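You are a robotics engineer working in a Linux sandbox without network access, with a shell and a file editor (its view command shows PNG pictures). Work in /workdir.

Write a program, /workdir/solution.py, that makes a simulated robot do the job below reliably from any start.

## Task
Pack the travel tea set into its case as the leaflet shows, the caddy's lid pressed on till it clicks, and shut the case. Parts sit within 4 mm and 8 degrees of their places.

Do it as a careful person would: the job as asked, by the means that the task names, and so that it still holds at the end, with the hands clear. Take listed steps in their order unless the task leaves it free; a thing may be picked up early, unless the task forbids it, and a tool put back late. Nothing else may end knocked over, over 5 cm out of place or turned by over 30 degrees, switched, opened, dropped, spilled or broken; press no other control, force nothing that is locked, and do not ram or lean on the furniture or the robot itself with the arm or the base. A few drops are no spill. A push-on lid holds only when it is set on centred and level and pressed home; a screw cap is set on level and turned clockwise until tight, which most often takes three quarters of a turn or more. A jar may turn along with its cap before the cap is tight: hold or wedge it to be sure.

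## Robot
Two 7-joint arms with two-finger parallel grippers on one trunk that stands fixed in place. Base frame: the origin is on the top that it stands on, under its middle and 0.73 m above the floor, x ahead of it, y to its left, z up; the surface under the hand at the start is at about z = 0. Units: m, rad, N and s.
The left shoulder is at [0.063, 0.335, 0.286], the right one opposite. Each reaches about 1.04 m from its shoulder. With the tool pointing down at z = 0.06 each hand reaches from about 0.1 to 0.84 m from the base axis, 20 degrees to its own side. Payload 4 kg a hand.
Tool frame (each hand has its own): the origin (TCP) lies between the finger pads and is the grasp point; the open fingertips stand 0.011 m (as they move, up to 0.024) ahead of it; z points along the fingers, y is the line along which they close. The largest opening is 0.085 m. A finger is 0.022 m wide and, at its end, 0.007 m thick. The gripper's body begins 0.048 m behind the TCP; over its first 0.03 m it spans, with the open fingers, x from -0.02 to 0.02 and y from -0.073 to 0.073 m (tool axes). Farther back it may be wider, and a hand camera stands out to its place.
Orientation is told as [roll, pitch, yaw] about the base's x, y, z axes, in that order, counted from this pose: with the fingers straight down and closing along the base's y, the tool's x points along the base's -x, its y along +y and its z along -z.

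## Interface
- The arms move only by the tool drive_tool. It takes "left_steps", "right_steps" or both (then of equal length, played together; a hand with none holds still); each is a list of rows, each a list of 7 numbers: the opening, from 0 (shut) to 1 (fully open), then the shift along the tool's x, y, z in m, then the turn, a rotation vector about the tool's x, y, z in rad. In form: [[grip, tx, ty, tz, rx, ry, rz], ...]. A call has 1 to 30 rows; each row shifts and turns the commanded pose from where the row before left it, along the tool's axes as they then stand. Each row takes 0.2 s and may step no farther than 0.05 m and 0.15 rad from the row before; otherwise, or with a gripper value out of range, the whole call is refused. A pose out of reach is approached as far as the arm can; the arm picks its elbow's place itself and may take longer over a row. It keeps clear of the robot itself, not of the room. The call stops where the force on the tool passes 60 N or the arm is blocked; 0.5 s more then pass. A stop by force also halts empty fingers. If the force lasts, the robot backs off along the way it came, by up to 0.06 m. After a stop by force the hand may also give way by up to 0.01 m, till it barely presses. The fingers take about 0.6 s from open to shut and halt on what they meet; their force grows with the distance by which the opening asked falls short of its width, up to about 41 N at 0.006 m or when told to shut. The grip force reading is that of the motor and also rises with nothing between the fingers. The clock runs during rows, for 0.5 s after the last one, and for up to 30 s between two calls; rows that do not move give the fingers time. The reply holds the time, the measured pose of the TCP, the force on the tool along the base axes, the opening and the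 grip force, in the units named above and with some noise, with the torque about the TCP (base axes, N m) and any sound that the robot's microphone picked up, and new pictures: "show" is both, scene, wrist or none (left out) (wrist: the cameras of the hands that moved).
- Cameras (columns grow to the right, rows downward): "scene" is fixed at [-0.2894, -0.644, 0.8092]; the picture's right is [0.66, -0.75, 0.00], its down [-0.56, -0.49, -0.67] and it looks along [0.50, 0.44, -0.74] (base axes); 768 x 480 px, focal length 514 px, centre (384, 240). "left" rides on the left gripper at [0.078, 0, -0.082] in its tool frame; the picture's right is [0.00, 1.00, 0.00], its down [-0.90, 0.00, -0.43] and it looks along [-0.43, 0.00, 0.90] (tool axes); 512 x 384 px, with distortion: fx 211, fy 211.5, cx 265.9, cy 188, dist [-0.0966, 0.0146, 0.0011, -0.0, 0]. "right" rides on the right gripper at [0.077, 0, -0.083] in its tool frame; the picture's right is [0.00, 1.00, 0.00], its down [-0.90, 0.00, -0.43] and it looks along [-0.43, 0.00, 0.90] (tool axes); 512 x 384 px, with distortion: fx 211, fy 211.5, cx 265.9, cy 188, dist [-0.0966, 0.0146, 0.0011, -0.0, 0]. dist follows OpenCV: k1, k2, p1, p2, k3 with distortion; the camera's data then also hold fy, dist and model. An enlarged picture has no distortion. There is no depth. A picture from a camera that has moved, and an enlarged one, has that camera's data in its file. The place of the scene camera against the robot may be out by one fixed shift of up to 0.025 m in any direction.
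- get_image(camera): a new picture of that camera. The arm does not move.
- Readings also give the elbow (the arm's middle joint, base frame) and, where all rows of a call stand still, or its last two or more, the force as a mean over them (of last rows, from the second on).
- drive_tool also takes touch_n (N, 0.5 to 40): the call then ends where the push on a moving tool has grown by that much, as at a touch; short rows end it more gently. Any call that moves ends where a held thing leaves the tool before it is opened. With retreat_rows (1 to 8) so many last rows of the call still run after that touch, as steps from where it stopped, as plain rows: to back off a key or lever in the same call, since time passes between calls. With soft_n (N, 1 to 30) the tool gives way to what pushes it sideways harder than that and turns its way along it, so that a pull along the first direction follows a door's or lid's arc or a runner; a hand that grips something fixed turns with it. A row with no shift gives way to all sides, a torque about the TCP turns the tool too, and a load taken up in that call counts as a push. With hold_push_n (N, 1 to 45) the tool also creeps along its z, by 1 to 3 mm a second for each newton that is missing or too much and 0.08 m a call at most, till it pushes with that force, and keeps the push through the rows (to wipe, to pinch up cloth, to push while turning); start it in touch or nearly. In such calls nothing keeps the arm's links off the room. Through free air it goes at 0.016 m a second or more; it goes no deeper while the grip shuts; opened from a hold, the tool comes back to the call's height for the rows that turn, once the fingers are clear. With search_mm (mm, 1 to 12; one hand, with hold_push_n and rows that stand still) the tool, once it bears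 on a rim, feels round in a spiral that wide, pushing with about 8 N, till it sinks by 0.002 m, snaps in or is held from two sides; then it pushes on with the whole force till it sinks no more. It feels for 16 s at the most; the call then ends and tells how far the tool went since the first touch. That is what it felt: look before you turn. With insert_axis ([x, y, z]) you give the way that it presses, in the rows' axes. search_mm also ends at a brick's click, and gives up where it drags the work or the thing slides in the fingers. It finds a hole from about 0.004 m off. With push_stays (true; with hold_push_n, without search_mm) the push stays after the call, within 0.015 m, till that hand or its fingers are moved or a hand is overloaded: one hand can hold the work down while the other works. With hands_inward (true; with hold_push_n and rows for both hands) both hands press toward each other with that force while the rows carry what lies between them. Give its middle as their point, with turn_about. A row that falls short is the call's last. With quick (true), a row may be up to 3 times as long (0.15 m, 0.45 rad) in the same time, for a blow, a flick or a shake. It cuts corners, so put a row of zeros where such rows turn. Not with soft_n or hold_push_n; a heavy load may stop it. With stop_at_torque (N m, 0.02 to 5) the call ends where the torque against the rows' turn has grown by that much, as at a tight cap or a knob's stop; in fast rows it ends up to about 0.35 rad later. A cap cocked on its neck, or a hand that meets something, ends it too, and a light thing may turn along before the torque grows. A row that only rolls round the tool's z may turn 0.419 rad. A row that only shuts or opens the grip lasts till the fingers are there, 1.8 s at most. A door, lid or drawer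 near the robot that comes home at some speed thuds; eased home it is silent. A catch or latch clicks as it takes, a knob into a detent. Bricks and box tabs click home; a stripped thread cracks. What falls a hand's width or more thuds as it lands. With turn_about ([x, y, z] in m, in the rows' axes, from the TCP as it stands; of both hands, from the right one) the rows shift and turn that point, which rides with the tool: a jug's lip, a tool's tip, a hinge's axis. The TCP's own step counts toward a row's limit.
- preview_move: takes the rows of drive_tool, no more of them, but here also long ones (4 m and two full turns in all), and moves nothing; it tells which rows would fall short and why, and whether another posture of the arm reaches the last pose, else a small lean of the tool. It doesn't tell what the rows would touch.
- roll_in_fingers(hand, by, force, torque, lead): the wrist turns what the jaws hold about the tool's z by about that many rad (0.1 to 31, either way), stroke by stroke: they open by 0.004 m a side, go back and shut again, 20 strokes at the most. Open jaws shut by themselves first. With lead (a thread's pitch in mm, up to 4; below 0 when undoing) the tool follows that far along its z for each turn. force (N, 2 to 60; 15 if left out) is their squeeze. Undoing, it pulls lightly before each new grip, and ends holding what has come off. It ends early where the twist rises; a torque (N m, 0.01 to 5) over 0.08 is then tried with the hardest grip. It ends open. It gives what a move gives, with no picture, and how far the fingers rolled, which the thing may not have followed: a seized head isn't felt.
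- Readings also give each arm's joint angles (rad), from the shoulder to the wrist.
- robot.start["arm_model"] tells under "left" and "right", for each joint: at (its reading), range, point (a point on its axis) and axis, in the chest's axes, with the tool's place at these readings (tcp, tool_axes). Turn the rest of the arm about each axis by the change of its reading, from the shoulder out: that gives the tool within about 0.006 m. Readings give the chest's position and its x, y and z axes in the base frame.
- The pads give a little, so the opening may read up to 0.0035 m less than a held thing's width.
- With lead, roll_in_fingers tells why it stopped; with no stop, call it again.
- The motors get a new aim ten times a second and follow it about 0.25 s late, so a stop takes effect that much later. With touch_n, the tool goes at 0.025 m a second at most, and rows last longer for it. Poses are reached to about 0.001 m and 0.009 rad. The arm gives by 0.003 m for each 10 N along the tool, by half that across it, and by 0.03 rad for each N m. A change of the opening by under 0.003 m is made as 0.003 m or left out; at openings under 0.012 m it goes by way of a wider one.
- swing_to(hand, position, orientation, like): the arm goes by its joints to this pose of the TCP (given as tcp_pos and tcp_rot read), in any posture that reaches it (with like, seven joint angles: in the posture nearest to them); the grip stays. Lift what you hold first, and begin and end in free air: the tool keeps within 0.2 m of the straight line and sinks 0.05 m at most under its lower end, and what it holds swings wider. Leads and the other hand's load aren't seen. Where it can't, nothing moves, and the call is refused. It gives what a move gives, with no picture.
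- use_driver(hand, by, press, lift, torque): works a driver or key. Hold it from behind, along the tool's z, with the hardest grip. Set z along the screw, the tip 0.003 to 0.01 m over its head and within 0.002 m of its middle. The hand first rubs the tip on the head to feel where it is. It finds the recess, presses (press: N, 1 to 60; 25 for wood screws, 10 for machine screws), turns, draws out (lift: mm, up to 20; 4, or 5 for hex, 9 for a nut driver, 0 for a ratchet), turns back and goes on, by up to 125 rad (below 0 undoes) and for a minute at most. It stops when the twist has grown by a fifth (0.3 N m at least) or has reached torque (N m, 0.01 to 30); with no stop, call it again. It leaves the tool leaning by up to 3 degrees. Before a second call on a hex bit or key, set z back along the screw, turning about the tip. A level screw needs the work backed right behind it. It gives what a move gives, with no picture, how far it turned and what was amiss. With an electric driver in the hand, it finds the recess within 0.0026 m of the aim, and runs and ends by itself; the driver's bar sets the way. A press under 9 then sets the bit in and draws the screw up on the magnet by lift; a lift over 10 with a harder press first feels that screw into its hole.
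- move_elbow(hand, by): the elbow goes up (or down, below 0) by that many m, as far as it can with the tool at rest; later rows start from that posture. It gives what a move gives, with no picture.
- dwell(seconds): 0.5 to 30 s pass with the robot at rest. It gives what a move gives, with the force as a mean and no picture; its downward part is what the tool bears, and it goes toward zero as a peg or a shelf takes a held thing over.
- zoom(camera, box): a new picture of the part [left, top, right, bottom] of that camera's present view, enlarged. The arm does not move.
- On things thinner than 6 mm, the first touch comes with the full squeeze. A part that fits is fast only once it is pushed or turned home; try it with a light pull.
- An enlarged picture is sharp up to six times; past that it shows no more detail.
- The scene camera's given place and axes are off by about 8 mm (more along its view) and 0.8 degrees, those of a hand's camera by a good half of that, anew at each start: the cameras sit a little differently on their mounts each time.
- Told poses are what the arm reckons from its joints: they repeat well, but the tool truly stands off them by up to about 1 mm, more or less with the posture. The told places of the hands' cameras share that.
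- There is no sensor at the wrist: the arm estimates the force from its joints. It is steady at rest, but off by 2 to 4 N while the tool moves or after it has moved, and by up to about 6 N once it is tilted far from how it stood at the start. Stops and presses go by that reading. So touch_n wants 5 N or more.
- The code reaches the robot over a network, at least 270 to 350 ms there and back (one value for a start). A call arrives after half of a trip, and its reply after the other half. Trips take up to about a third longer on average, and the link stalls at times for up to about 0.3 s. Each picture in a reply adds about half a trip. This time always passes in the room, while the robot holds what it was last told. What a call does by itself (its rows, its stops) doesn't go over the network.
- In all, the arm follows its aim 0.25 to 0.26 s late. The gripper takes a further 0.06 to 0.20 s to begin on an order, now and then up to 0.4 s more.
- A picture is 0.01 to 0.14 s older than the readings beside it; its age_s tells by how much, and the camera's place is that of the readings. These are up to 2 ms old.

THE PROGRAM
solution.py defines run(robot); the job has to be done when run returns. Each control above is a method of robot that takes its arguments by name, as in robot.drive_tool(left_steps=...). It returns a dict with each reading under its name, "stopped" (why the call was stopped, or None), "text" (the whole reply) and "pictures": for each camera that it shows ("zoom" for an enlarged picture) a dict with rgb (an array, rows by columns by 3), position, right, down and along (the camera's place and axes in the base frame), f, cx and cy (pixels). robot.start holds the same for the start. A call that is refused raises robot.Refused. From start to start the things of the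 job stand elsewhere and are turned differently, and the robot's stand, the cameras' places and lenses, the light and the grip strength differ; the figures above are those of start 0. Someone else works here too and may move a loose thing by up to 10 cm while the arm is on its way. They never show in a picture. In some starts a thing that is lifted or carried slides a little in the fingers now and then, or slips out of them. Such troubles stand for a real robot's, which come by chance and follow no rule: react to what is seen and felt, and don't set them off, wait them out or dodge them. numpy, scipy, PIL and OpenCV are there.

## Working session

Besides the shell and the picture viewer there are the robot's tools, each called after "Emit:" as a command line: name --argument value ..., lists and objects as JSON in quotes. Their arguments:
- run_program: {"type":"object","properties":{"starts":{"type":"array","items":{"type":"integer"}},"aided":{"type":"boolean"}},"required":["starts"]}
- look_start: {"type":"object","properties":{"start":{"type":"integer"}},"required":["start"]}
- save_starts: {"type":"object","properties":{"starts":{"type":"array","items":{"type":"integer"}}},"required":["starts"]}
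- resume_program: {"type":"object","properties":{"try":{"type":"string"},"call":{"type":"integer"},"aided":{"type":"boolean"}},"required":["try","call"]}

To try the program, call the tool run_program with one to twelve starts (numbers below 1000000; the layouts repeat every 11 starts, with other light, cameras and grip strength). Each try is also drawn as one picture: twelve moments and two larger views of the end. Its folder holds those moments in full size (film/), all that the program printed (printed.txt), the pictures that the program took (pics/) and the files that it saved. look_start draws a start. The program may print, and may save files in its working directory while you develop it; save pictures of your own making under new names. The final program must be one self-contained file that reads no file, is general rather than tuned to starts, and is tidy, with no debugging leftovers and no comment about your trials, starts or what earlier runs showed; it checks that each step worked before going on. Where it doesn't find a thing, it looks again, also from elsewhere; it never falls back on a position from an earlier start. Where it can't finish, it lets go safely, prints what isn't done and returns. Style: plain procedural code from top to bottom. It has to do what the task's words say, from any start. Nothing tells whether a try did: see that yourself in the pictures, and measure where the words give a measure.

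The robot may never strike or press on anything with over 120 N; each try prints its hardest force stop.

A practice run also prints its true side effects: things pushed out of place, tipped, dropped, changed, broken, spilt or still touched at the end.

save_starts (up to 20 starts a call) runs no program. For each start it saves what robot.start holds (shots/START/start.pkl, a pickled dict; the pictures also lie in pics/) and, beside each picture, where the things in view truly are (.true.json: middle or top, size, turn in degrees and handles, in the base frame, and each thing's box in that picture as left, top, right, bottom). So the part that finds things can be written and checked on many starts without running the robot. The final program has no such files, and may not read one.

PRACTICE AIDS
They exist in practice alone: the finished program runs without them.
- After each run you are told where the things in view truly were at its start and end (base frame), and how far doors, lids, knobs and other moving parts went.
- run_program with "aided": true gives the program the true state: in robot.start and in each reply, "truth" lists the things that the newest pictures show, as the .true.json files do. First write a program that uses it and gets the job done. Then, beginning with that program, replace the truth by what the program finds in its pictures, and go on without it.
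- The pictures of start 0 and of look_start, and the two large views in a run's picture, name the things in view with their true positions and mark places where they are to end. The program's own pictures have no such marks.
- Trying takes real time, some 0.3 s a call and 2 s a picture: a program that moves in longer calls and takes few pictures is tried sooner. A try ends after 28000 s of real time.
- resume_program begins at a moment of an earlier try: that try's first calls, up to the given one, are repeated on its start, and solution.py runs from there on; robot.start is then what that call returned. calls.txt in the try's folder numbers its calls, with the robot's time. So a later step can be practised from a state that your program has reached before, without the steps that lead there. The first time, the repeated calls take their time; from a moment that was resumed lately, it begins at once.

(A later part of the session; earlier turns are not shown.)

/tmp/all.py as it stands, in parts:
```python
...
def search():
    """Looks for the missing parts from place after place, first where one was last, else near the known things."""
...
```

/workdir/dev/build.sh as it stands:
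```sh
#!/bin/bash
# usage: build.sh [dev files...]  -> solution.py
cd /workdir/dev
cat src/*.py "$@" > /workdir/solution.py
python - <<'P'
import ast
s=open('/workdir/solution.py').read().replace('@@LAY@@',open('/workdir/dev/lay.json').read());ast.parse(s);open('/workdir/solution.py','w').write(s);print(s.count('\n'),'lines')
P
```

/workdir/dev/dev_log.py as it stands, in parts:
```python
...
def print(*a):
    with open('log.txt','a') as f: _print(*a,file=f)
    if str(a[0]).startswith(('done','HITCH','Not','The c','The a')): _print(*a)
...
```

View /workdir/pics/a.png

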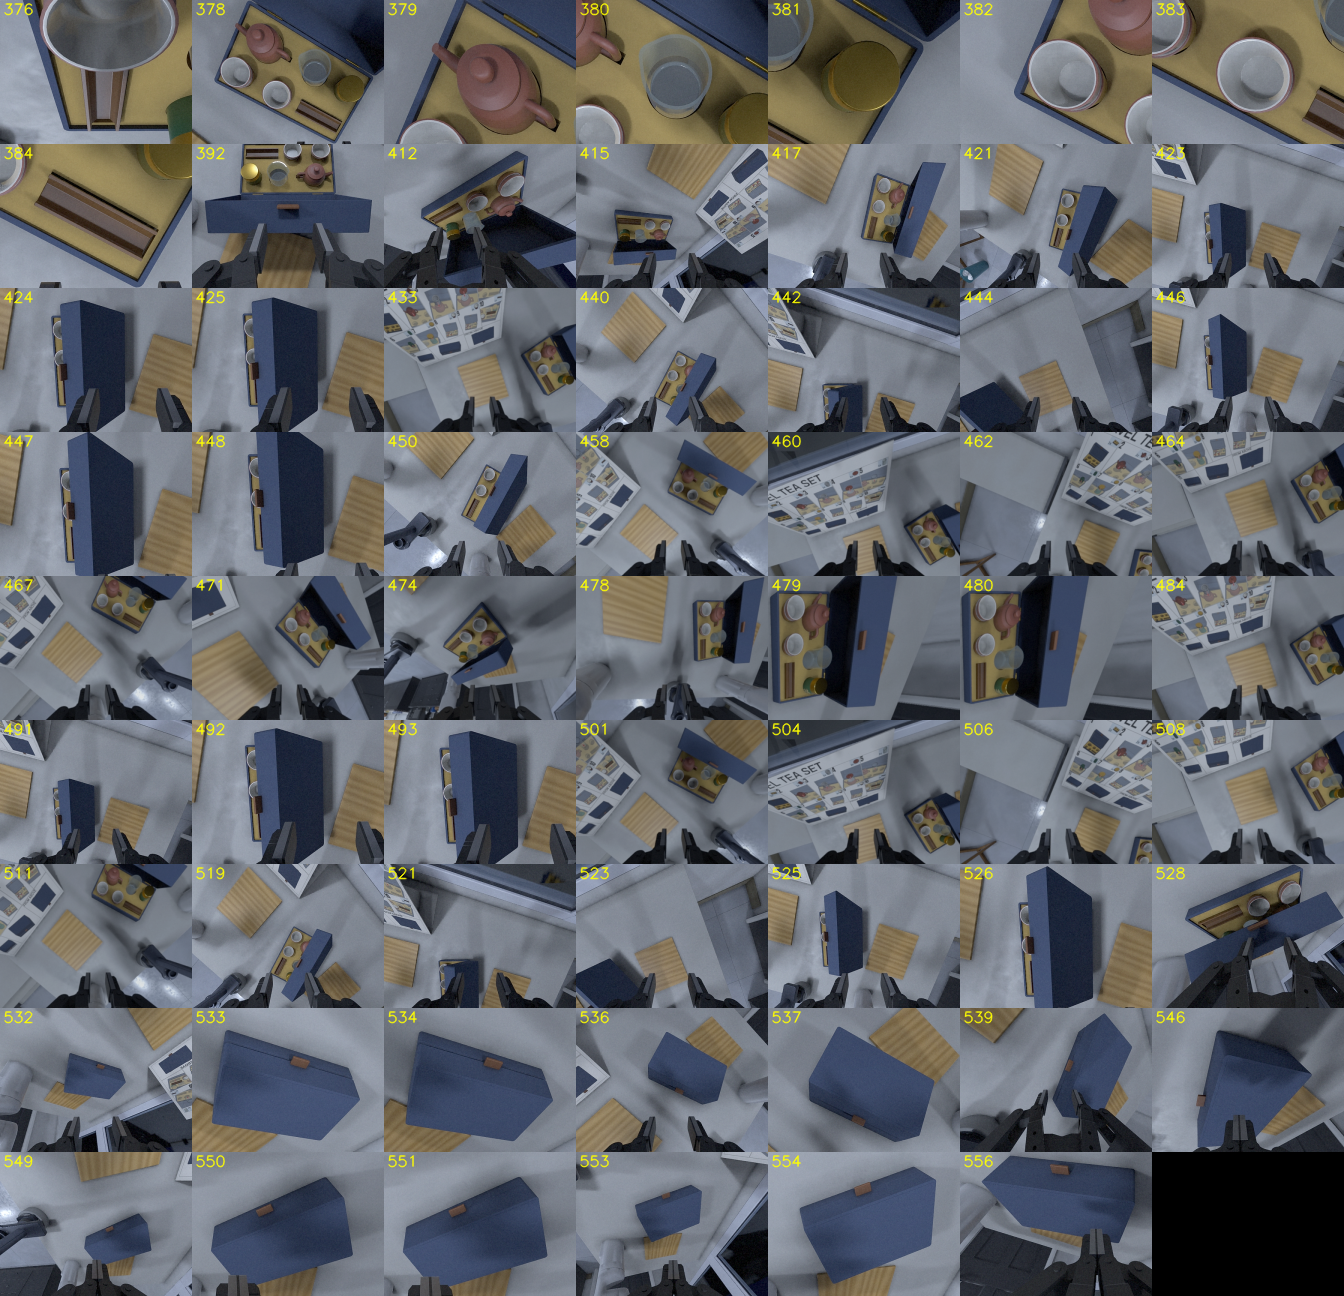

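```bash
cd /workdir/dev; cat src/60_robot.py; grep -n "def find_landmarks" -B45 -A40 src/70_survey.py
```

```text
# ---------------------------------------------------------------- working the robot

def call(control, **arguments):
    reply = getattr(state['robot'], control)(**arguments)
    state['now'] = {**state['now'], **reply}
    state['sounds'] += str(reply.get('heard') or '') + ' '
    return reply


def reading(name):
    return np.array(state['now'][state['hand'] + '_' + name])


def jaw_gap():
    return 1000 * reading('opening')


def tool_pose():
    return pose(1000 * reading('tcp_pos'), Rotation.from_euler('xyz', reading('tcp_rot')).as_rotvec()) @ FINGERS_DOWN


def aim():
    """The pose that the working hand was last told."""
    return state['aim'][state['hand']]


def drive(poses, **options):
    """Leads the working hand through the poses, a row for each. Returns why it stopped early, or None."""
    hand = state['hand']
    for chunk in np.split(poses, range(30, len(poses), 30)):
        steps = inv(np.concatenate([[aim()], chunk[:-1]])) @ chunk
        rows = np.c_[np.full(len(chunk), state['grip'][hand] / FULL_OPENING), origin(steps) / 1000, turn_of(steps)]
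        stopped = call('drive_tool', **{hand + '_steps': rows.tolist()}, **options)['stopped']
        path = between([aim(), *chunk], 0.2, 0.002) if stopped else chunk[-1:]
        state['aim'][hand] = path[np.argmin(np.dot([1, 100], apart(path, tool_pose())))]
        if 'now the measured' in str(stopped):
            state['aim'][hand] = tool_pose()
        if state['load'] and ('left the tool' in str(stopped) or jaw_gap() < 4.5):
            state['load'], state['missed'] = None, (origin(tool_pose()), True)
            raise RuntimeError('a part slipped out of the fingers')
        if stopped:
            return stopped
    return None


def set_grip(opening):
    """Opens or shuts the fingers and returns the opening at which they halt."""
    if opening != state['grip'][state['hand']]:
        state['grip'][state['hand']] = opening
        drive(aim()[None])
    return jaw_gap()


def glide(T, step=10., **options):
    """Moves the tool straight to T. Returns why it stopped early, or None."""
    return drive(between([aim(), T], step, step / 200)[1:], **options)


def tool_balls():
    balls, load = gripper_balls(jaw_gap()), state['load']
    return np.vstack([balls, part_balls(load['kind'], load['pose'])]) if load else balls


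def held_solids():
    return part_solids(state['load']['kind'], tool_pose() @ state['load']['pose']) if state['load'] else []


def follow(path, gaps):
    """Drives along a close path, slowly where the gaps to things are small."""
    distances, angles = apart(path[:-1], path[1:])
    near = minimum_filter1d(gaps, 11)[1:]
    time = np.cumsum(np.maximum(distances / np.clip(1.2 * near, 9, 36), angles / np.clip(near / 250, 0.05, 0.11)))
    if drive(path[1:][np.r_[np.diff(time.astype(int)) > 0, True]]):
        state['astray'] = True
        raise RuntimeError('the arm met something on its way')
    if np.dot(apart(tool_pose(), aim()), (1 / 2.5, 1 / 0.04)) > 1.3:
        drive(aim()[None])
        distance, angle = apart(tool_pose(), aim())
        print('OFF', distance, angle, reading('joint angles'))  # dev
        state['aim'][state['hand']] = tool_pose() if distance > 2 or angle > 0.025 else aim()
        if distance > 8 or angle > 0.06:
            state['cramped'] = True
            raise RuntimeError('the arm fell short of its aim')


def swing(T):
    """Takes the arm by its joints to T, into the posture that the planning counts on. Returns whether it could."""
    hand = state['hand']
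    try:
        call('swing_to', hand=hand, position=(origin(T) / 1000).tolist(), like=posture(hand, T)[0].tolist(),
             orientation=Rotation.from_matrix((T @ FINGERS_DOWN)[:3, :3]).as_euler('xyz').tolist())
    except state['robot'].Refused:
        print('REFUSED', __import__('sys').exc_info()[1])  # dev
        return False
    arrived = np.dot(apart(tool_pose(), T), (1 / 2, 1 / 0.025)) < 1
    print('SWUNG TO', apart(tool_pose(), T), reading('joint angles'), posture(hand, T)[0])  # dev
    state['aim'][hand] = T if arrived else tool_pose()
    return True


def straighten_arm():
    """Brings the elbow up again where it has sagged, and unwinds the shoulder where there is room for that."""
    hand = state['hand']
    joints, elbow = posture(hand, aim())[:2]
    wound = abs(reading('joint angles')[0] - joints[0])
    if norm(1000 * reading('elbow') - elbow) > (140 if wound < 0.55 else 40):
        call('move_elbow', hand=hand, by=0.3)
        wound = abs(reading('joint angles')[0] - joints[0])
    sway = 700 * max(abs(joints[1]), abs(reading('joint angles')[1])) * (1 - np.cos(min(wound, np.pi) / 2))
    if wound > 0.8 and clearance(*arm_balls(hand, aim(), tool_balls()), solids_for(hand), 250.) > min(sway, 150) + 35:
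        print('UNWIND #%d' % _calls[0], round(wound, 2), round(sway), reading('joint angles'), joints)  # dev
        swing(aim())


def travel(T):
    """Takes the working hand, with what it holds, to T. Returns False if there is no free way."""
    hand, balls = state['hand'], tool_balls()
    solids = solids_for(hand)
    path = route(hand, aim(), T, balls, solids)
    if path is None:
        return False
    effort = np.cumsum(np.r_[0, np.maximum(np.abs(np.diff(posture(hand, path)[0][:, 0])) / 0.8, 1 / 90)])
    straighten_arm()
    for leg in np.split(path, np.searchsorted(effort, np.arange(1, effort[-1] - 0.2))):
        leg = between([aim(), *leg])
        follow(leg, room(hand, leg, balls, solids)[0])
        straighten_arm()
    return True


def park():
    if not travel(rest_pose(state['hand'])):
        raise RuntimeError('there is no free way to the rest pose')


def rise_to_rest():
    """Takes the next arm from the posture that it started in up, in toward its shoulder and round to its rest pose."""
    hand = state['hand'] = state['unrested'][0]
    glide(shift(Z, max(380 - aim()[2, 3], 0)) @ aim(), 30.)
    out = (origin(aim()) - shoulder(hand)) * [1, 1, 0]
    glide(pose(380 * unit(out) - out) @ aim(), 30.)
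    if not swing(rest_pose(hand)):
        park()
    state['unrested'].remove(hand)


def unwind():
    """Takes an arm that has run into a joint's limit up into free air and into its usual posture."""
    state['cramped'] = False
    if travel(shift(Z, max(330 - aim()[2, 3], 0)) @ aim()):
        swing(aim())


def take_hand(hand):
    """Makes this the working hand; the other one rests meanwhile."""
    if hand != state['hand']:
        park()
        state['hand'] = hand


def frame_of(picture):
    axes = Rotation.from_matrix(np.c_[picture['right'], picture['down'], picture['along']])
    return pose(1000 * np.array(picture['position']), axes.as_rotvec())


def eye_at(hand, T):
    """Where the hand's camera is with the tool at T."""
    return T @ state['mount'][hand] @ state['lens'][hand]


def look(points):
    """An enlarged picture of the points from the working hand's camera."""
    hand, size = state['hand'], np.array([512., 384.])
    wide = state['wide'][hand]
    rays = placed(inv(eye_at(hand, tool_pose())), points)
    flat = rays[:, :2] / np.maximum(rays[:, 2], 0.5 * norm(rays, axis=1))[:, None]
    flat *= np.polyval([wide['dist'][1], wide['dist'][0], 1], dot(flat, flat))[:, None]
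    spots = np.clip(flat * wide['f'] + [wide['cx'], wide['cy']], 0, size)
    half = size / 2 * np.clip(max(np.ptp(spots, axis=0) / size), 1 / 6, 0.99)
    middle = np.clip((spots.min(0) + spots.max(0)) / 2, half + 1, size - half - 1)
    picture = call('zoom', camera=hand, box=[*(middle - half).tolist(), *(middle + half).tolist()])['pictures']['zoom']
    return dict(eye=frame_of(picture), hand=hand, f=picture['f'], centre=np.array([picture['cx'], picture['cy']]),
                rgb=np.asarray(picture['rgb'], np.float32), fingers=finger_solids(tool_pose(), jaw_gap()))


def around(kind, T, margin):
    """Points that enclose a thing with that margin."""
    points = placed(T, look_of(kind)[0][::5, 0])
    return np.vstack([points + margin * way for way in (X, Y, -X, -Y)])


def begin(robot):
    """Takes the start's readings."""
    state.update(robot=robot, now=robot.start, wide=robot.start['pictures'], sounds='', aim={}, mount={},
                 grip=dict.fromkeys(SIDE, FULL_OPENING), lens={hand: pose() for hand in SIDE}, white={},
                 calibrated=set(), case=None, lid=LID_OPEN, leaflet=None, sighting={}, astray=True, cramped=False,
                 parts=[], missed=(None, False), plain={}, stood=[], load=None, packed={}, shut=False, hitches=0,
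                 dice=np.random.default_rng(0))
    for hand in SIDE:
        state['hand'] = hand
        state['aim'][hand] = tool_pose()
        state['mount'][hand] = inv(tool_pose()) @ frame_of(robot.start['pictures'][hand])
    state['unrested'] = sorted(SIDE, key=lambda h: -SIDE[h] * state['aim'][h][1, 3])


73-
74-def case_views(*spans):
75-    """Tool poses of the working hand with a view into the case from these spans of distance, best first."""
76-    hand, case = state['hand'], state['case']
77-    tools = np.vstack([viewpoints(hand, origin(case), *span)[:40] for span in spans])
78-    seen = in_view(hand, tools, placed(case, look_of('case')[0][::20, 0]), scenery('case'))
79-    return tools[np.argsort(0.05 * detour(hand, tools) + apart(tools, case)[0] / 1000 - seen.mean(1))]
80-
81-
82-def overviews():
83-    """Hands and tool poses for wide pictures of the table, first of where the case was."""
84-    hands = [state['hand']] + ([] if state['load'] else [other_hand(state['hand'])])
85-    views = [] if state['case'] is None else [(hands[0], T) for T in case_views((420, 620))[:12:4]]
86-    first, further = [(-0.3, 310)], [(-0.8, 330), (-0.3, 450), (0.4, 330), (-0.3, 220), (-0.8, 200)]
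87-    for places, hand in product((first, further), hands):
88-        views += [(hand, high_pose(hand, SIDE[hand] * heading, radius) @ about(Y, 0.3)) for heading, radius in places]
89-    return views
90-
91-
92-def wide_look():
93-    """A picture of all that the working hand's camera sees; the first one tells how it shows grey."""
94-    picture = look(placed(eye_at(state['hand'], aim()), np.array([(-400., -340, 400), (400, 100, 400)])))
95-    tint = tints(picture['rgb'])[picture['rgb'][..., 1] > 40]
96-    state['white'].setdefault(state['hand'], np.median(tint[norm(tint, axis=1) < 0.3], axis=0))
97-    return picture
98-
99-
100-def fit_landmark(kind, picture, T):
101-    solids = held_solids() + (lid_solids(T) if kind == 'case' else [])
102-    return fit(kind, [picture], T, (8, 8, 3, 0.01, 0.01, 0.04), solids, (14, 7, 3, 2))
103-
104-
105-def locate(kind, picture):
106-    """The pose of the case or of the leaflet, if the picture and a closer one show it."""
107-    for _, _, T in [match for match in sweep(picture, [kind], CELLS, 2.4) if match[0] > 0.38][:2]:
108-        close = look(around(kind, T, 25))
109-        T, score, shown = fit_landmark(kind, close, T)
110-        note('locate', kind, [close], T, pose(), score, shown)  # dev
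111-        colour = colour_score(kind, close, colour_maps(close), T)
112-        if score > 0.6 and shown > 0.6 and colour > (0.55 if kind == 'case' else 0.7):
113-            state['sighting'][kind] = close
114-            return levelled(T)
115-    return None
116-
117-
118:def find_landmarks():
119-    """Finds the case and the leaflet from above."""
120-    shell = 'case' if state['lid'] > 0.2 else 'lid'
121-    found = {shell: None, 'leaflet': state['leaflet']}
122-    travel(shift(Z, max(250 - aim()[2, 3], 0)) @ aim())
123-    for hand, T in overviews():
124-        wanted = [kind for kind in found if found[kind] is None]
125-        if wanted or hand not in state['white']:
126-            take_hand(hand)
127-            if travel(T):
128-                picture = wide_look()
129-                found.update({kind: locate(kind, picture) for kind in wanted})
130-    if found[shell] is None:
131-        raise RuntimeError('the case is not to be seen')
132-    reversed_ = shell == 'lid' and apart(found[shell], state['case'])[1] > np.pi / 2
133-    shift_case(found[shell] @ about(Z, np.pi * reversed_))
134-    state.update(leaflet=found['leaflet'], astray=False)
135-
136-
137-def shift_case(case):
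138-    """Takes a new pose for the case; what is packed moves along."""
139-    for part in state['packed'].values():
140-        part['pose'] = case @ inv(state['case']) @ part['pose']
141-    state['case'] = case
142-
143-
144-def missing():
145-    """The kinds of which a part has yet to be found."""
146-    known = [part['kind'] for part in state['parts'] + [state['load']] if part]
147-    return [kind for kind in KINDS if known.count(kind) < [step[0] for step in STEPS].count(kind)]
148-
149-
150-def best_view(worth, solids):
151-    """Takes a hand to where it sees the most of the cells' worth; returns which cells it sees there."""
152-    cells = np.flatnonzero(worth > 0.03 * worth.max())
153-    nearby = np.exp(-(norm(CELLS[cells, None] - CELLS[cells], axis=-1) / 120) ** 2)
154-    peak = np.argmax(nearby @ worth[cells] * worth[cells] ** 0.5)
155-    spots, views = CELLS[cells] * [1, 1, 0] + np.outer(ground(CELLS[cells]) + 11, Z), []
156-    for hand in SIDE:
157-        tools = viewpoints(hand, CELLS[cells[peak]], 330, 500)[:50]
158-        seen = in_view(hand, tools, spots, solids)
```

```bash
cd /workdir/dev; cat res.sh; cat dev_log.py | head -70; cat dev_run2.py; ls ../runs/032_start321/pics | sed -n '/^4[3-6]/p' | tr '\n' ' '
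```

```text
#!/bin/bash
# usage: res.sh run start call [extra python]  -> solution.py that resumes from that snapshot
cd /workdir/dev
python - "$@" <<'Q'
import sys,pickle,base64
run,s,n=sys.argv[1:4];d=pickle.load(open(f'/workdir/runs/{run}_start{s}/out.pkl','rb'))
b=base64.b64encode(d['snaps'][int(n)]).decode();extra=sys.argv[4] if len(sys.argv)>4 else 'pass'
open('dev_res.py','w').write(f'''
def begin(robot):
    state.update(sounds='',plain={{}},sighting={{}},unrested=[],cramped=False)
    restore(robot,{b!r},{n}); state['aim'][state['hand']]=state['aim'][state['hand']] if apart(aim(),tool_pose())[0]<2.5 else tool_pose()
    {extra}
''')
Q
./build.sh dev_log.py dev_res.py dev_run2.py
# ---- dev
_print=print
def print(*a):
    with open('log.txt','a') as f: _print(*a,file=f)
    if str(a[0]).startswith(('done','HITCH','Not','The c','The a')): _print(*a)
import pickle, json, time as _time
np.set_printoptions(precision=2, suppress=True, linewidth=200)
NAMES={'little clay pot':('pot',23.5),'infuser basket':('infuser',16),'clay pot lid':('pot lid',12.2),'glass tea pitcher':('pitcher',31),'small tea caddy':('caddy',28),'caddy lid':('caddy lid',8),'small clay cup':('cup',16),'bamboo tea scoop':('scoop',7.5)}
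state['log']=[]; _notes=[]; _calls=[0]
_call=call; _snaps={}
def snapshot():
    s={k:v for k,v in state.items() if k not in('robot','now','log','wide','sighting')};s['sighting']={}
    s['wide']={h:{k:v for k,v in p.items() if k!='rgb'} for h,p in state['wide'].items()}
    return pickle.dumps(s)
def restore(robot,blob,n):
    import base64
    state.update(pickle.loads(base64.b64decode(blob)),robot=robot,now=robot.start); _calls[0]=n
def call(control, **arguments):
    _snaps[_calls[0]]=snapshot()
    r=_call(control, **arguments); _calls[0]+=1
    with open('texts.txt','a') as f: f.write(f'#{_calls[0]} {control} '+json.dumps({k:(len(v) if k.endswith('steps') else v) for k,v in arguments.items()})+'\n'+'\n'.join(t for t in r['text'].split('\n') if not t.startswith(('truth','chest',other_hand(state['hand'])+'_')))+'\n')
    return r
_look=look
def look(points):
    p=_look(points); p['tool']=tool_pose(); p['opening']=1000*reading('opening'); p['truth']=state['now'].get('truth'); p['call']=_calls[0]; _pics.append(p); p['id']=len(_pics)-1
    return p
_pics=[]
def note(what,kind,pictures,T,before,score,shown):
    d=inv(before)@T
    print('  ',what,kind,'#%d'%_calls[0],'pic',[p['id'] for p in pictures],origin(d).round(1),np.degrees(turn_of(d)).round(1),'score %.2f shown %.2f'%(score,shown))
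    _notes.append(dict(what=what,kind=kind,pics=[p['id'] for p in pictures],T=T,before=before,score=score,state=snapshot()))
def dump():
    pickle.dump(dict(notes=_notes,snaps=_snaps,pics=[dict(p,rgb=cv2.imencode('.png',p['rgb'].astype(np.uint8))[1]) for p in _pics]),open('out.pkl','wb'))
def load_truth(tr):
    bs=[t for t in tr if 'board' in t['name']]
    boards=[pose(np.array(t['centre'])*1e3,Z*np.radians(t.get('yaw',0))) for t in bs]
    state['parts']=[]
    for t in tr:
        c=np.array(t['centre'])*1e3;yaw=np.radians(t.get('yaw',0))
        if t['name']=='travel tea case': state['case']=pose(c*[1,1,0],Z*yaw)
        elif 'leaflet' in t['name']: state['leaflet']=pose(c*[1,1,0],Z*yaw)@shift(Y,-96.5)
        elif t['name'] in NAMES:
            k,h=NAMES[t['name']];i=np.argmin([norm(origin(b)-c) for b in boards]);b=boards[i]
            l=origin(inv(b)@pose(c));a=np.argmax(np.abs(l[:2])-np.array(bs[i]['size'][:2])*500);out=b[:3,a]*np.sign(l[a])
            state['parts'].append(dict(kind=k,pose=pose(c,np.cross(Z,out)*np.radians(t.get('tilt',0)))@about(Z,yaw)@shift(Z,-h),packed=False))
    x,y=every(np.arange(120,480,20.),np.arange(-640,340,20.));P=np.c_[x,y,0*x]
    g=np.min([gap(P+4*Z,block(b,t['size'][0]*500,t['size'][1]*500,-500,500)) for b,t in zip(boards,bs)],0)
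    P[:,2]=8*(g<0);state['plain']=list(P[np.abs(g)>35])
_run=run
def run(robot):
    try: _run(robot)
    finally:
        dump(); print('done',len(state['packed']),state.get('clicked'),state.get('shut'),'t',state['now']['time_s'],'calls',_calls[0],'pics',len(_pics))
430_zoom.json 430_zoom.png 431_zoom.json 431_zoom.png 440_zoom.json 440_zoom.png 461_zoom.json 461_zoom.png 464_zoom.json 464_zoom.png 466_zoom.json 466_zoom.png 
```

```bash
cd /workdir; cat > solution.py <<'E'
def run(robot):
    print(robot.start['text'] if 'text' in robot.start else robot.start)
    robot.get_image(camera='scene'); robot.get_image(camera='right')
E
```

```text
(no output)
```

Emit:
resume_program --try "032_start321" --call 395

```text
start 321: the program ran to its end; ended at 736 s after 2 calls; force stops 0; side effects: set case lid is still touched; picture: runs/033_start321/film.png
truly, at the start (base frame, m): travel tea case middle [0.309, -0.123, 0.015], turned -163.0 degrees; little clay pot middle [0.381, 0.195, 0.032], turned -18.0 degrees; infuser basket middle [0.407, 0.301, 0.024], turned -147.0 degrees; clay pot lid middle [0.276, 0.191, 0.02], turned -59.0 degrees; glass tea pitcher middle [0.413, -0.34, 0.039], turned -90.0 degrees; small tea caddy middle [0.4, -0.418, 0.036], turned 175.0 degrees; small clay cup middle [0.291, 0.305, 0.024], turned -124.0 degrees; small clay cup middle [0.233, 0.087, 0.02], turned -19.0 degrees; small clay cup middle [0.245, -0.33, 0.024], turned -90.0 degrees; small clay cup middle [0.334, -0.306, 0.024], turned 15.0 degrees; bamboo tea scoop middle [0.201, -0.425, 0.013], turned -110.0 degrees; caddy lid middle [0.327, -0.492, 0.016], turned 51.0 degrees; travel tea case lid middle [0.349, -0.253, 0.093], turned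 to 108.0 degrees (shut 0.0, open 108.0); first tea set board middle [0.337, 0.211, 0.004], turned -88.0 degrees; second tea set board middle [0.333, -0.4, 0.004], turned -90.0 degrees; tea set leaflet middle [0.613, 0.278, 0.133], turned -87.0 degrees
truly, at the end (base frame, m): travel tea case middle [0.311, -0.125, 0.015], turned -163.0 degrees; little clay pot middle [0.387, -0.128, 0.032], turned -163.0 degrees; infuser basket middle [0.387, -0.127, 0.041], turned 128.0 degrees; clay pot lid middle [0.387, -0.127, 0.062], turned -25.0 degrees; glass tea pitcher middle [0.296, -0.16, 0.039], turned -164.0 degrees; small tea caddy middle [0.229, -0.18, 0.036], turned -122.0 degrees; small clay cup middle [0.385, -0.058, 0.024], turned -154.0 degrees; small clay cup middle [0.311, -0.081, 0.024], turned -33.0 degrees; small clay cup middle [0.312, -0.08, 0.034], turned 18.0 degrees; small clay cup middle [0.385, -0.058, 0.034], turned 147.0 degrees; bamboo tea scoop middle [0.229, -0.106, 0.028], turned 18.0 degrees; caddy lid middle [0.229, -0.18, 0.06], turned 129.0 degrees; travel tea case lid middle [0.352, -0.254, 0.093], turned to 108.0 degrees (shut 0.0, open 108.0); second tea set board middle [0.333, -0.4, 0.004], turned -90.0 degrees
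truly, parts that move: travel tea case lid turns from 0 (shut) to 108 (open) degrees: 108 at the start, 108 to 108 on the way, 108 at the end
time_s: 734.4
left_tcp_pos: [0.2653, 0.6498, 0.3803]
left_tcp_rot: [0.002, -0.002, -2.147]
left_wrist_force: [0.3, -0.1, 0.3]
left_mean force: [0.24, -0.23, 0.24]
left_moment: [-0.02, 0.08, -0.13]
left_opening: 0.0225
left_finger_force: 0.1
left_joint angles: [-0.709, 0.157, 0.361, 1.459, -0.058, 1.538, 0.073]
left_elbow: [0.108, 0.3791, 0.701]
right_tcp_pos: [0.3544, -0.2607, 0.2031]
right_tcp_rot: [-0.005, 0.611, -1.269]
right_wrist_force: [1.5, -2.8, 0.9]
right_mean force: [0.86, -1.84, 0.32]
right_moment: [0.05, 0.42, -0.1]
right_opening: 0.0319
right_finger_force: 43.2
right_joint angles: [2.334, -0.398, 2.532, 2.04, -0.337, 1.11, 2.278]
right_elbow: [0.1819, -0.4339, 0.6749]
right joints allow a turn about the tool's z of: [5.411, -2.793]
chest position: [0.0, -0.0001, 0.2858]
chest axes: [[1.0, 0.0, 0.0], [0.0, 1.0, 0.0], [0.0, 0.0, 1.0]]
```

Emit:
resume_program --try "032_start321" --call 397

```text
start 321: the program ran to its end; ended at 745 s after 2 calls; force stops 0; side effects: set case lid is still touched; picture: runs/034_start321/film.png
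truly, at the start (base frame, m): travel tea case middle [0.309, -0.123, 0.015], turned -163.0 degrees; little clay pot middle [0.381, 0.195, 0.032], turned -18.0 degrees; infuser basket middle [0.407, 0.301, 0.024], turned -147.0 degrees; clay pot lid middle [0.276, 0.191, 0.02], turned -59.0 degrees; glass tea pitcher middle [0.413, -0.34, 0.039], turned -90.0 degrees; small tea caddy middle [0.4, -0.418, 0.036], turned 175.0 degrees; small clay cup middle [0.291, 0.305, 0.024], turned -124.0 degrees; small clay cup middle [0.233, 0.087, 0.02], turned -19.0 degrees; small clay cup middle [0.245, -0.33, 0.024], turned -90.0 degrees; small clay cup middle [0.334, -0.306, 0.024], turned 15.0 degrees; bamboo tea scoop middle [0.201, -0.425, 0.013], turned -110.0 degrees; caddy lid middle [0.327, -0.492, 0.016], turned 51.0 degrees; travel tea case lid middle [0.349, -0.253, 0.093], turned to 108.0 degrees (shut 0.0, open 108.0); first tea set board middle [0.337, 0.211, 0.004], turned -88.0 degrees; second tea set board middle [0.333, -0.4, 0.004], turned -90.0 degrees; tea set leaflet middle [0.613, 0.278, 0.133], turned -87.0 degrees
truly, at the end (base frame, m): travel tea case middle [0.313, -0.124, 0.015], turned -163.0 degrees; little clay pot middle [0.389, -0.127, 0.032], turned -163.0 degrees; clay pot lid middle [0.389, -0.126, 0.062], turned -25.0 degrees; glass tea pitcher middle [0.298, -0.159, 0.039], turned -164.0 degrees; small tea caddy middle [0.231, -0.179, 0.036], turned -122.0 degrees; small clay cup middle [0.386, -0.057, 0.024], turned -154.0 degrees; small clay cup middle [0.313, -0.08, 0.024], turned -33.0 degrees; small clay cup middle [0.314, -0.079, 0.034], turned 18.0 degrees; small clay cup middle [0.386, -0.057, 0.034], turned 147.0 degrees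; bamboo tea scoop middle [0.231, -0.105, 0.028], turned 18.0 degrees; caddy lid middle [0.231, -0.179, 0.06], turned 129.0 degrees; travel tea case lid middle [0.334, -0.19, 0.116], turned to 60.0 degrees (shut 0.0, open 108.0); second tea set board middle [0.333, -0.4, 0.004], turned -90.0 degrees; first tea set board middle [0.337, 0.211, 0.004], turned -88.0 degrees
truly, parts that move: travel tea case lid turns from 0 (shut) to 108 (open) degrees: 108 at the start, 59.8 to 108 on the way, 60 at the end
time_s: 744.0
left_tcp_pos: [0.2653, 0.6499, 0.3803]
left_tcp_rot: [0.002, -0.002, -2.147]
left_wrist_force: [0.2, -0.1, 0.2]
left_moment: [-0.01, 0.07, -0.13]
left_opening: 0.0225
left_finger_force: 0.0
left_joint angles: [-0.709, 0.157, 0.361, 1.459, -0.058, 1.538, 0.073]
left_elbow: [0.108, 0.3791, 0.7009]
right_tcp_pos: [0.3105, -0.1155, 0.1941]
right_tcp_rot: [0.005, -0.23, -1.274]
right_wrist_force: [-3.1, -0.8, 0.3]
right_moment: [0.25, -0.23, -0.04]
right_opening: 0.0319
right_finger_force: 43.0
right_joint angles: [3.061, -0.724, 1.669, 1.988, 0.827, 1.426, 0.148]
right_elbow: [0.334, -0.34, 0.6052]
right hand out of reach, approached as far as the arm can: row 10 (row 10: joint 1 at its end (1 is at the shoulder); short by 0.004 m and 0.017 rad)
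right joints allow a turn about the tool's z of: [3.142, -2.967]
chest position: [0.0, -0.0001, 0.2858]
chest axes: [[1.0, 0.0, 0.0], [0.0, 1.0, 0.0], [0.0, 0.0, 1.0]]
```

```bash
cd /workdir/runs; grep -h "out of reach" 0[12]*/texts.txt 030*/texts.txt | wc -l; grep -l "out of reach" 02[5-9]*/texts.txt 030*/texts.txt; grep -h "out of reach" 02*/texts.txt 030*/texts.txt | cut -c1-260 | head -12; grep -h "^OFF" 029*/log.txt 030*/log.txt | head; cat /tmp/tinv_?.txt | grep -o 'lid [0-9]*$\|LID:NONE' | sort | uniq -c; grep -c UNWIND 030*/log.txt; grep -rn "preview" ../dev/*.py | cut -c1-160 | head -5
```

```text
1526
025_start44/texts.txt
025_start45/texts.txt
025_start46/texts.txt
025_start47/texts.txt
025_start48/texts.txt
025_start49/texts.txt
026_start44/texts.txt
026_start46/texts.txt
026_start47/texts.txt
026_start49/texts.txt
026_start50/texts.txt
027_start55/texts.txt
027_start56/texts.txt
027_start57/texts.txt
027_start58/texts.txt
027_start59/texts.txt
027_start60/texts.txt
027_start61/texts.txt
027_start62/texts.txt
027_start63/texts.txt
027_start64/texts.txt
027_start65/texts.txt
029_start100/texts.txt
029_start101/texts.txt
029_start104/texts.txt
029_start105/texts.txt
029_start110/texts.txt
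030_start111/texts.txt
030_start112/texts.txt
030_start113/texts.txt
030_start114/texts.txt
030_start115/texts.txt
030_start116/texts.txt
030_start117/texts.txt
030_start118/texts.txt
030_start119/texts.txt
030_start120/texts.txt
030_start121/texts.txt
left hand out of reach, approached as far as the arm can: row 1
left hand out of reach, approached as far as the arm can: row 1
right hand out of reach, approached as far as the arm can: row 1
right hand out of reach, approached as far as the arm can: row 1
right hand out of reach, approached as far as the arm can: row 1
right hand out of reach, approached as far as the arm can: row 1
right hand out of reach, approached as far as the arm can: row 1
right hand out of reach, approached as far as the arm can: row 1
left hand out of reach, approached as far as the arm can: row 1
left hand out of reach, approached as far as the arm can: row 1
left hand out of reach, approached as far as the arm can: row 1
right hand out of reach, approached as far as the arm can: row 1
OFF 2.7619017319404593 0.0039038073071866047 [ 0.22  0.61  0.21  1.42 -0.26  1.68 -0.24]
OFF 2.032858774138726 0.0036281515734169745 [-0.42  0.18  0.72  1.47 -0.12  1.54  0.14]
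OFF 2.921746510340428 0.003821530826782864 [ 0.35  0.65 -0.53  1.87  0.44  1.03 -0.06]
OFF 2.9494202986799665 0.004561746395301913 [-0.66 -0.03  0.08  1.88  0.    1.41  0.37]
OFF 3.3211102335683393 0.0031601029493063724 [-0.69  0.15  0.39  1.46 -0.06  1.54  0.07]
OFF 3.2531410624459776 0.0033835425082611396 [ 0.61  0.58  0.25  1.95 -0.31  0.86 -0.02]
OFF 2.992744769205479 0.012436321222288481 [ 0.48  0.79 -0.23  1.59  0.29  1.34  0.06]
OFF 3.5361833160049154 0.010774536988546905 [-0.4   0.19  0.74  1.46 -0.12  1.55  0.14]
OFF 2.9380651089664758 0.008673164126546111 [ 1.    0.76 -0.46  1.6   0.27  0.94 -1.01]
OFF 3.188478919606696 0.006059785017520885 [ 0.38  0.19  0.03  1.96 -0.07  0.77  0.25]
     79 lid 0
      1 lid 1
030_start111/log.txt:0
030_start112/log.txt:4
030_start113/log.txt:2
030_start114/log.txt:2
030_start115/log.txt:1
030_start116/log.txt:2
030_start117/log.txt:3
030_start118/log.txt:2
030_start119/log.txt:3
030_start120/log.txt:1
030_start121/log.txt:1
```

```bash
cd /workdir; cat > solution.py <<'E'
def run(robot):
    print({k: v for k, v in robot.start.items() if k != 'text' and not k.startswith(('left_', 'chest', 'right_'))})
    r = robot.preview_move(right_steps=[[0, 0, 0, -0.003, 0, 0, 0]])
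    print(r)
    for v in ([0.05, 0, 0], [-0.05, 0, 0]):
        print(robot.preview_move(right_steps=[[0, *v, 0, 0, 0]] * 3))
E
```

```text
(no output)
```

Emit:
resume_program --try "032_start321" --call 397

```text
start 321: the program ran to its end; ended at 745 s after 3 calls; force stops 0; side effects: set case lid is still touched; picture: runs/035_start321/film.png
truly, at the start (base frame, m): travel tea case middle [0.309, -0.123, 0.015], turned -163.0 degrees; little clay pot middle [0.381, 0.195, 0.032], turned -18.0 degrees; infuser basket middle [0.407, 0.301, 0.024], turned -147.0 degrees; clay pot lid middle [0.276, 0.191, 0.02], turned -59.0 degrees; glass tea pitcher middle [0.413, -0.34, 0.039], turned -90.0 degrees; small tea caddy middle [0.4, -0.418, 0.036], turned 175.0 degrees; small clay cup middle [0.291, 0.305, 0.024], turned -124.0 degrees; small clay cup middle [0.233, 0.087, 0.02], turned -19.0 degrees; small clay cup middle [0.245, -0.33, 0.024], turned -90.0 degrees; small clay cup middle [0.334, -0.306, 0.024], turned 15.0 degrees; bamboo tea scoop middle [0.201, -0.425, 0.013], turned -110.0 degrees; caddy lid middle [0.327, -0.492, 0.016], turned 51.0 degrees; travel tea case lid middle [0.349, -0.253, 0.093], turned to 108.0 degrees (shut 0.0, open 108.0); first tea set board middle [0.337, 0.211, 0.004], turned -88.0 degrees; second tea set board middle [0.333, -0.4, 0.004], turned -90.0 degrees; tea set leaflet middle [0.613, 0.278, 0.133], turned -87.0 degrees
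truly, at the end (base frame, m): travel tea case middle [0.313, -0.124, 0.015], turned -163.0 degrees; little clay pot middle [0.389, -0.127, 0.032], turned -163.0 degrees; clay pot lid middle [0.389, -0.126, 0.062], turned -25.0 degrees; glass tea pitcher middle [0.298, -0.159, 0.039], turned -164.0 degrees; small tea caddy middle [0.231, -0.179, 0.036], turned -122.0 degrees; small clay cup middle [0.386, -0.057, 0.024], turned -154.0 degrees; small clay cup middle [0.313, -0.08, 0.024], turned -33.0 degrees; small clay cup middle [0.314, -0.079, 0.034], turned 18.0 degrees; small clay cup middle [0.386, -0.057, 0.034], turned 147.0 degrees; bamboo tea scoop middle [0.231, -0.105, 0.028], turned 18.0 degrees; caddy lid middle [0.231, -0.179, 0.06], turned 129.0 degrees; travel tea case lid middle [0.334, -0.19, 0.116], turned to 60.0 degrees (shut 0.0, open 108.0); second tea set board middle [0.333, -0.4, 0.004], turned -90.0 degrees; first tea set board middle [0.337, 0.211, 0.004], turned -88.0 degrees
truly, parts that move: travel tea case lid turns from 0 (shut) to 108 (open) degrees: 108 at the start, 59.8 to 108 on the way, 60 at the end
{'stopped': None, 'time_s': 744.0, 'right hand out of reach, approached as far as the arm can': 'row 10 (row 10: joint 1 at its end (1 is at the shoulder); short by 0.004 m and 0.017 rad)', "right joints allow a turn about the tool's z of": [3.142, -2.967], 'pictures': {}, 'arm_model': {'left': {'at': [0.28588, 0.17244, -0.4215, 1.53921, 0.07069, 1.44601, 2.43159], 'range': [[-3.05433, 3.05433], [-2.19911, 2.19911], [-3.05433, 3.05433], [0.03491, 2.53073], [-3.05433, 3.05433], [-2.04204, 2.04204], [-3.05433, 3.05433]], 'point': [[0.06, 0.33, -0.1283], [0.0615, 0.3352, 0.0], [0.0979, 0.3311, 0.2073], [0.1284, 0.3161, 0.415], [0.2811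, 0.1763, 0.3893], [0.3606, 0.1076, 0.3761], [0.3603, 0.1075, 0.2086]], 'axis': [[0.0, 0.0, -1.0], [0.282, 0.9594, 0.0], [0.1645, -0.0484, 0.9852], [0.6441, 0.7618, -0.0702], [0.7519, -0.6473, -0.1253], [0.6524, 0.7579, -0.0002], [-0.0008, 0.0005, -1.0]], 'slides': [False, False, False, False, False, False, False], 'tcp': [0.3602, 0.1076, 0.0666], 'tool_axes': [[-1.0, 0.0007, 0.0008], [0.0007, 1.0, 0.0004], [-0.0008, 0.0005, -1.0]]}, 'right': {'at': [-0.06789, 0.35465, -0.69883, 1.60413, 0.23789, 1.26816, 2.46947], 'range': [[-3.05433, 3.05433], [-2.19911, 2.19911], [-3.05433, 3.05433], [0.03491, 2.53073], [-3.05433, 3.05433], [-2.04204, 2.04204], [-3.05433, 3.05433]], 'point': [[0.06, -0.33, -0.1283], [0.0596, -0.3354, 0.0], [0.1321, -0.3467, 0.1973], [0.2015, -0.3465, 0.396], [0.3539, -0.2177, 0.3356], [0.433, -0.1546, 0.3041], [0.4332, -0.1546, 0.1366]], 'axis': [[0.0, 0.0, 1.0], [0.0679, 0.9977, 0.0], [-0.3464, 0.0236, -0.9378], [-0.55, 0.8048, 0.2234], [-0.748, -0.5936, 0.297], [-0.622, 0.783, -0.0016], [-0.0019, 0.0006, 1.0]], 'slides': [False, False, False, False, False, False, False], 'tcp': [0.4335, -0.1547, -0.0054], 'tool_axes': [[-1.0, 0.0008, -0.0019], [0.0008, 1.0, -0.0006], [0.0019, -0.0006, -1.0]]}}}
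{'stopped': None, 'text': 'every row is in reach', 'every row is in reach': '', 'pictures': {}}
{'stopped': None, 'text': 'right hand would fall short: row 1, 2, 3 (row 1: joint 1 at its end (1 is at the shoulder); short by 0.049 m and 0.0 rad; another posture of the arm reaches the last pose)', 'right hand would fall short': 'row 1, 2, 3 (row 1: joint 1 at its end (1 is at the shoulder); short by 0.049 m and 0.0 rad; another posture of the arm reaches the last pose)', 'pictures': {}}
{'stopped': None, 'text': 'every row is in reach', 'every row is in reach': '', 'pictures': {}}
```

```bash
cd /workdir/runs; python - <<'E'
import glob,re,collections
c=collections.Counter();ex={}
for f in sorted(glob.glob('02[5-9]*/texts.txt')+glob.glob('030*/texts.txt')):
    for b in re.split(r'\n(?=#\d+ )',open(f).read()):
        m=re.search(r'out of reach.*',b)
        if m:
            head=re.sub(r'^#\d+ ','',b.split('\n')[0]);head=re.sub('left|right','h',head)
            k=(re.sub(r'"h_steps": ([2-9]|\d\d)','"h_steps": N',head),re.sub(r'[\d.]+','#',m.group(0))[:150]);c[k]+=1;ex.setdefault(k,[]).append((f.split('/')[0],b.split()[0],m.group(0)[44:200]))
for k,n in c.most_common(): print(n,k,ex[k][-1][:2]); [print('     ',e) for e in ex[k][:6] if 'short' in e[2]]
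E
```

```text
723 ('move_elbow {"hand": "h", "by": 0.3}', 'out of reach, approached as far as the arm can: row #') ('030_start121', '#433')
3 ('drive_tool {"h_steps": N}', 'out of reach, approached as far as the arm can: row # (row #: joint # at its end (# is at the shoulder); short by # m and # rad)') ('029_start110', '#4')
      ('025_start47', '#4', 'an: row 4 (row 4: joint 6 at its end (1 is at the shoulder); short by 0.009 m and 0.0 rad)')
      ('026_start47', '#4', 'an: row 4 (row 4: joint 6 at its end (1 is at the shoulder); short by 0.009 m and 0.0 rad)')
      ('029_start110', '#4', 'an: row 4 (row 4: joint 6 at its end (1 is at the shoulder); short by 0.009 m and 0.0 rad)')
1 ('drive_tool {"h_steps": N}', 'out of reach, approached as far as the arm can: row # (row #: joint #, # at its end (# is at the shoulder); short by # m and # rad)') ('027_start63', '#4')
      ('027_start63', '#4', 'an: row 3 (row 3: joint 4, 6 at its end (1 is at the shoulder); short by 0.009 m and 0.0 rad)')
```

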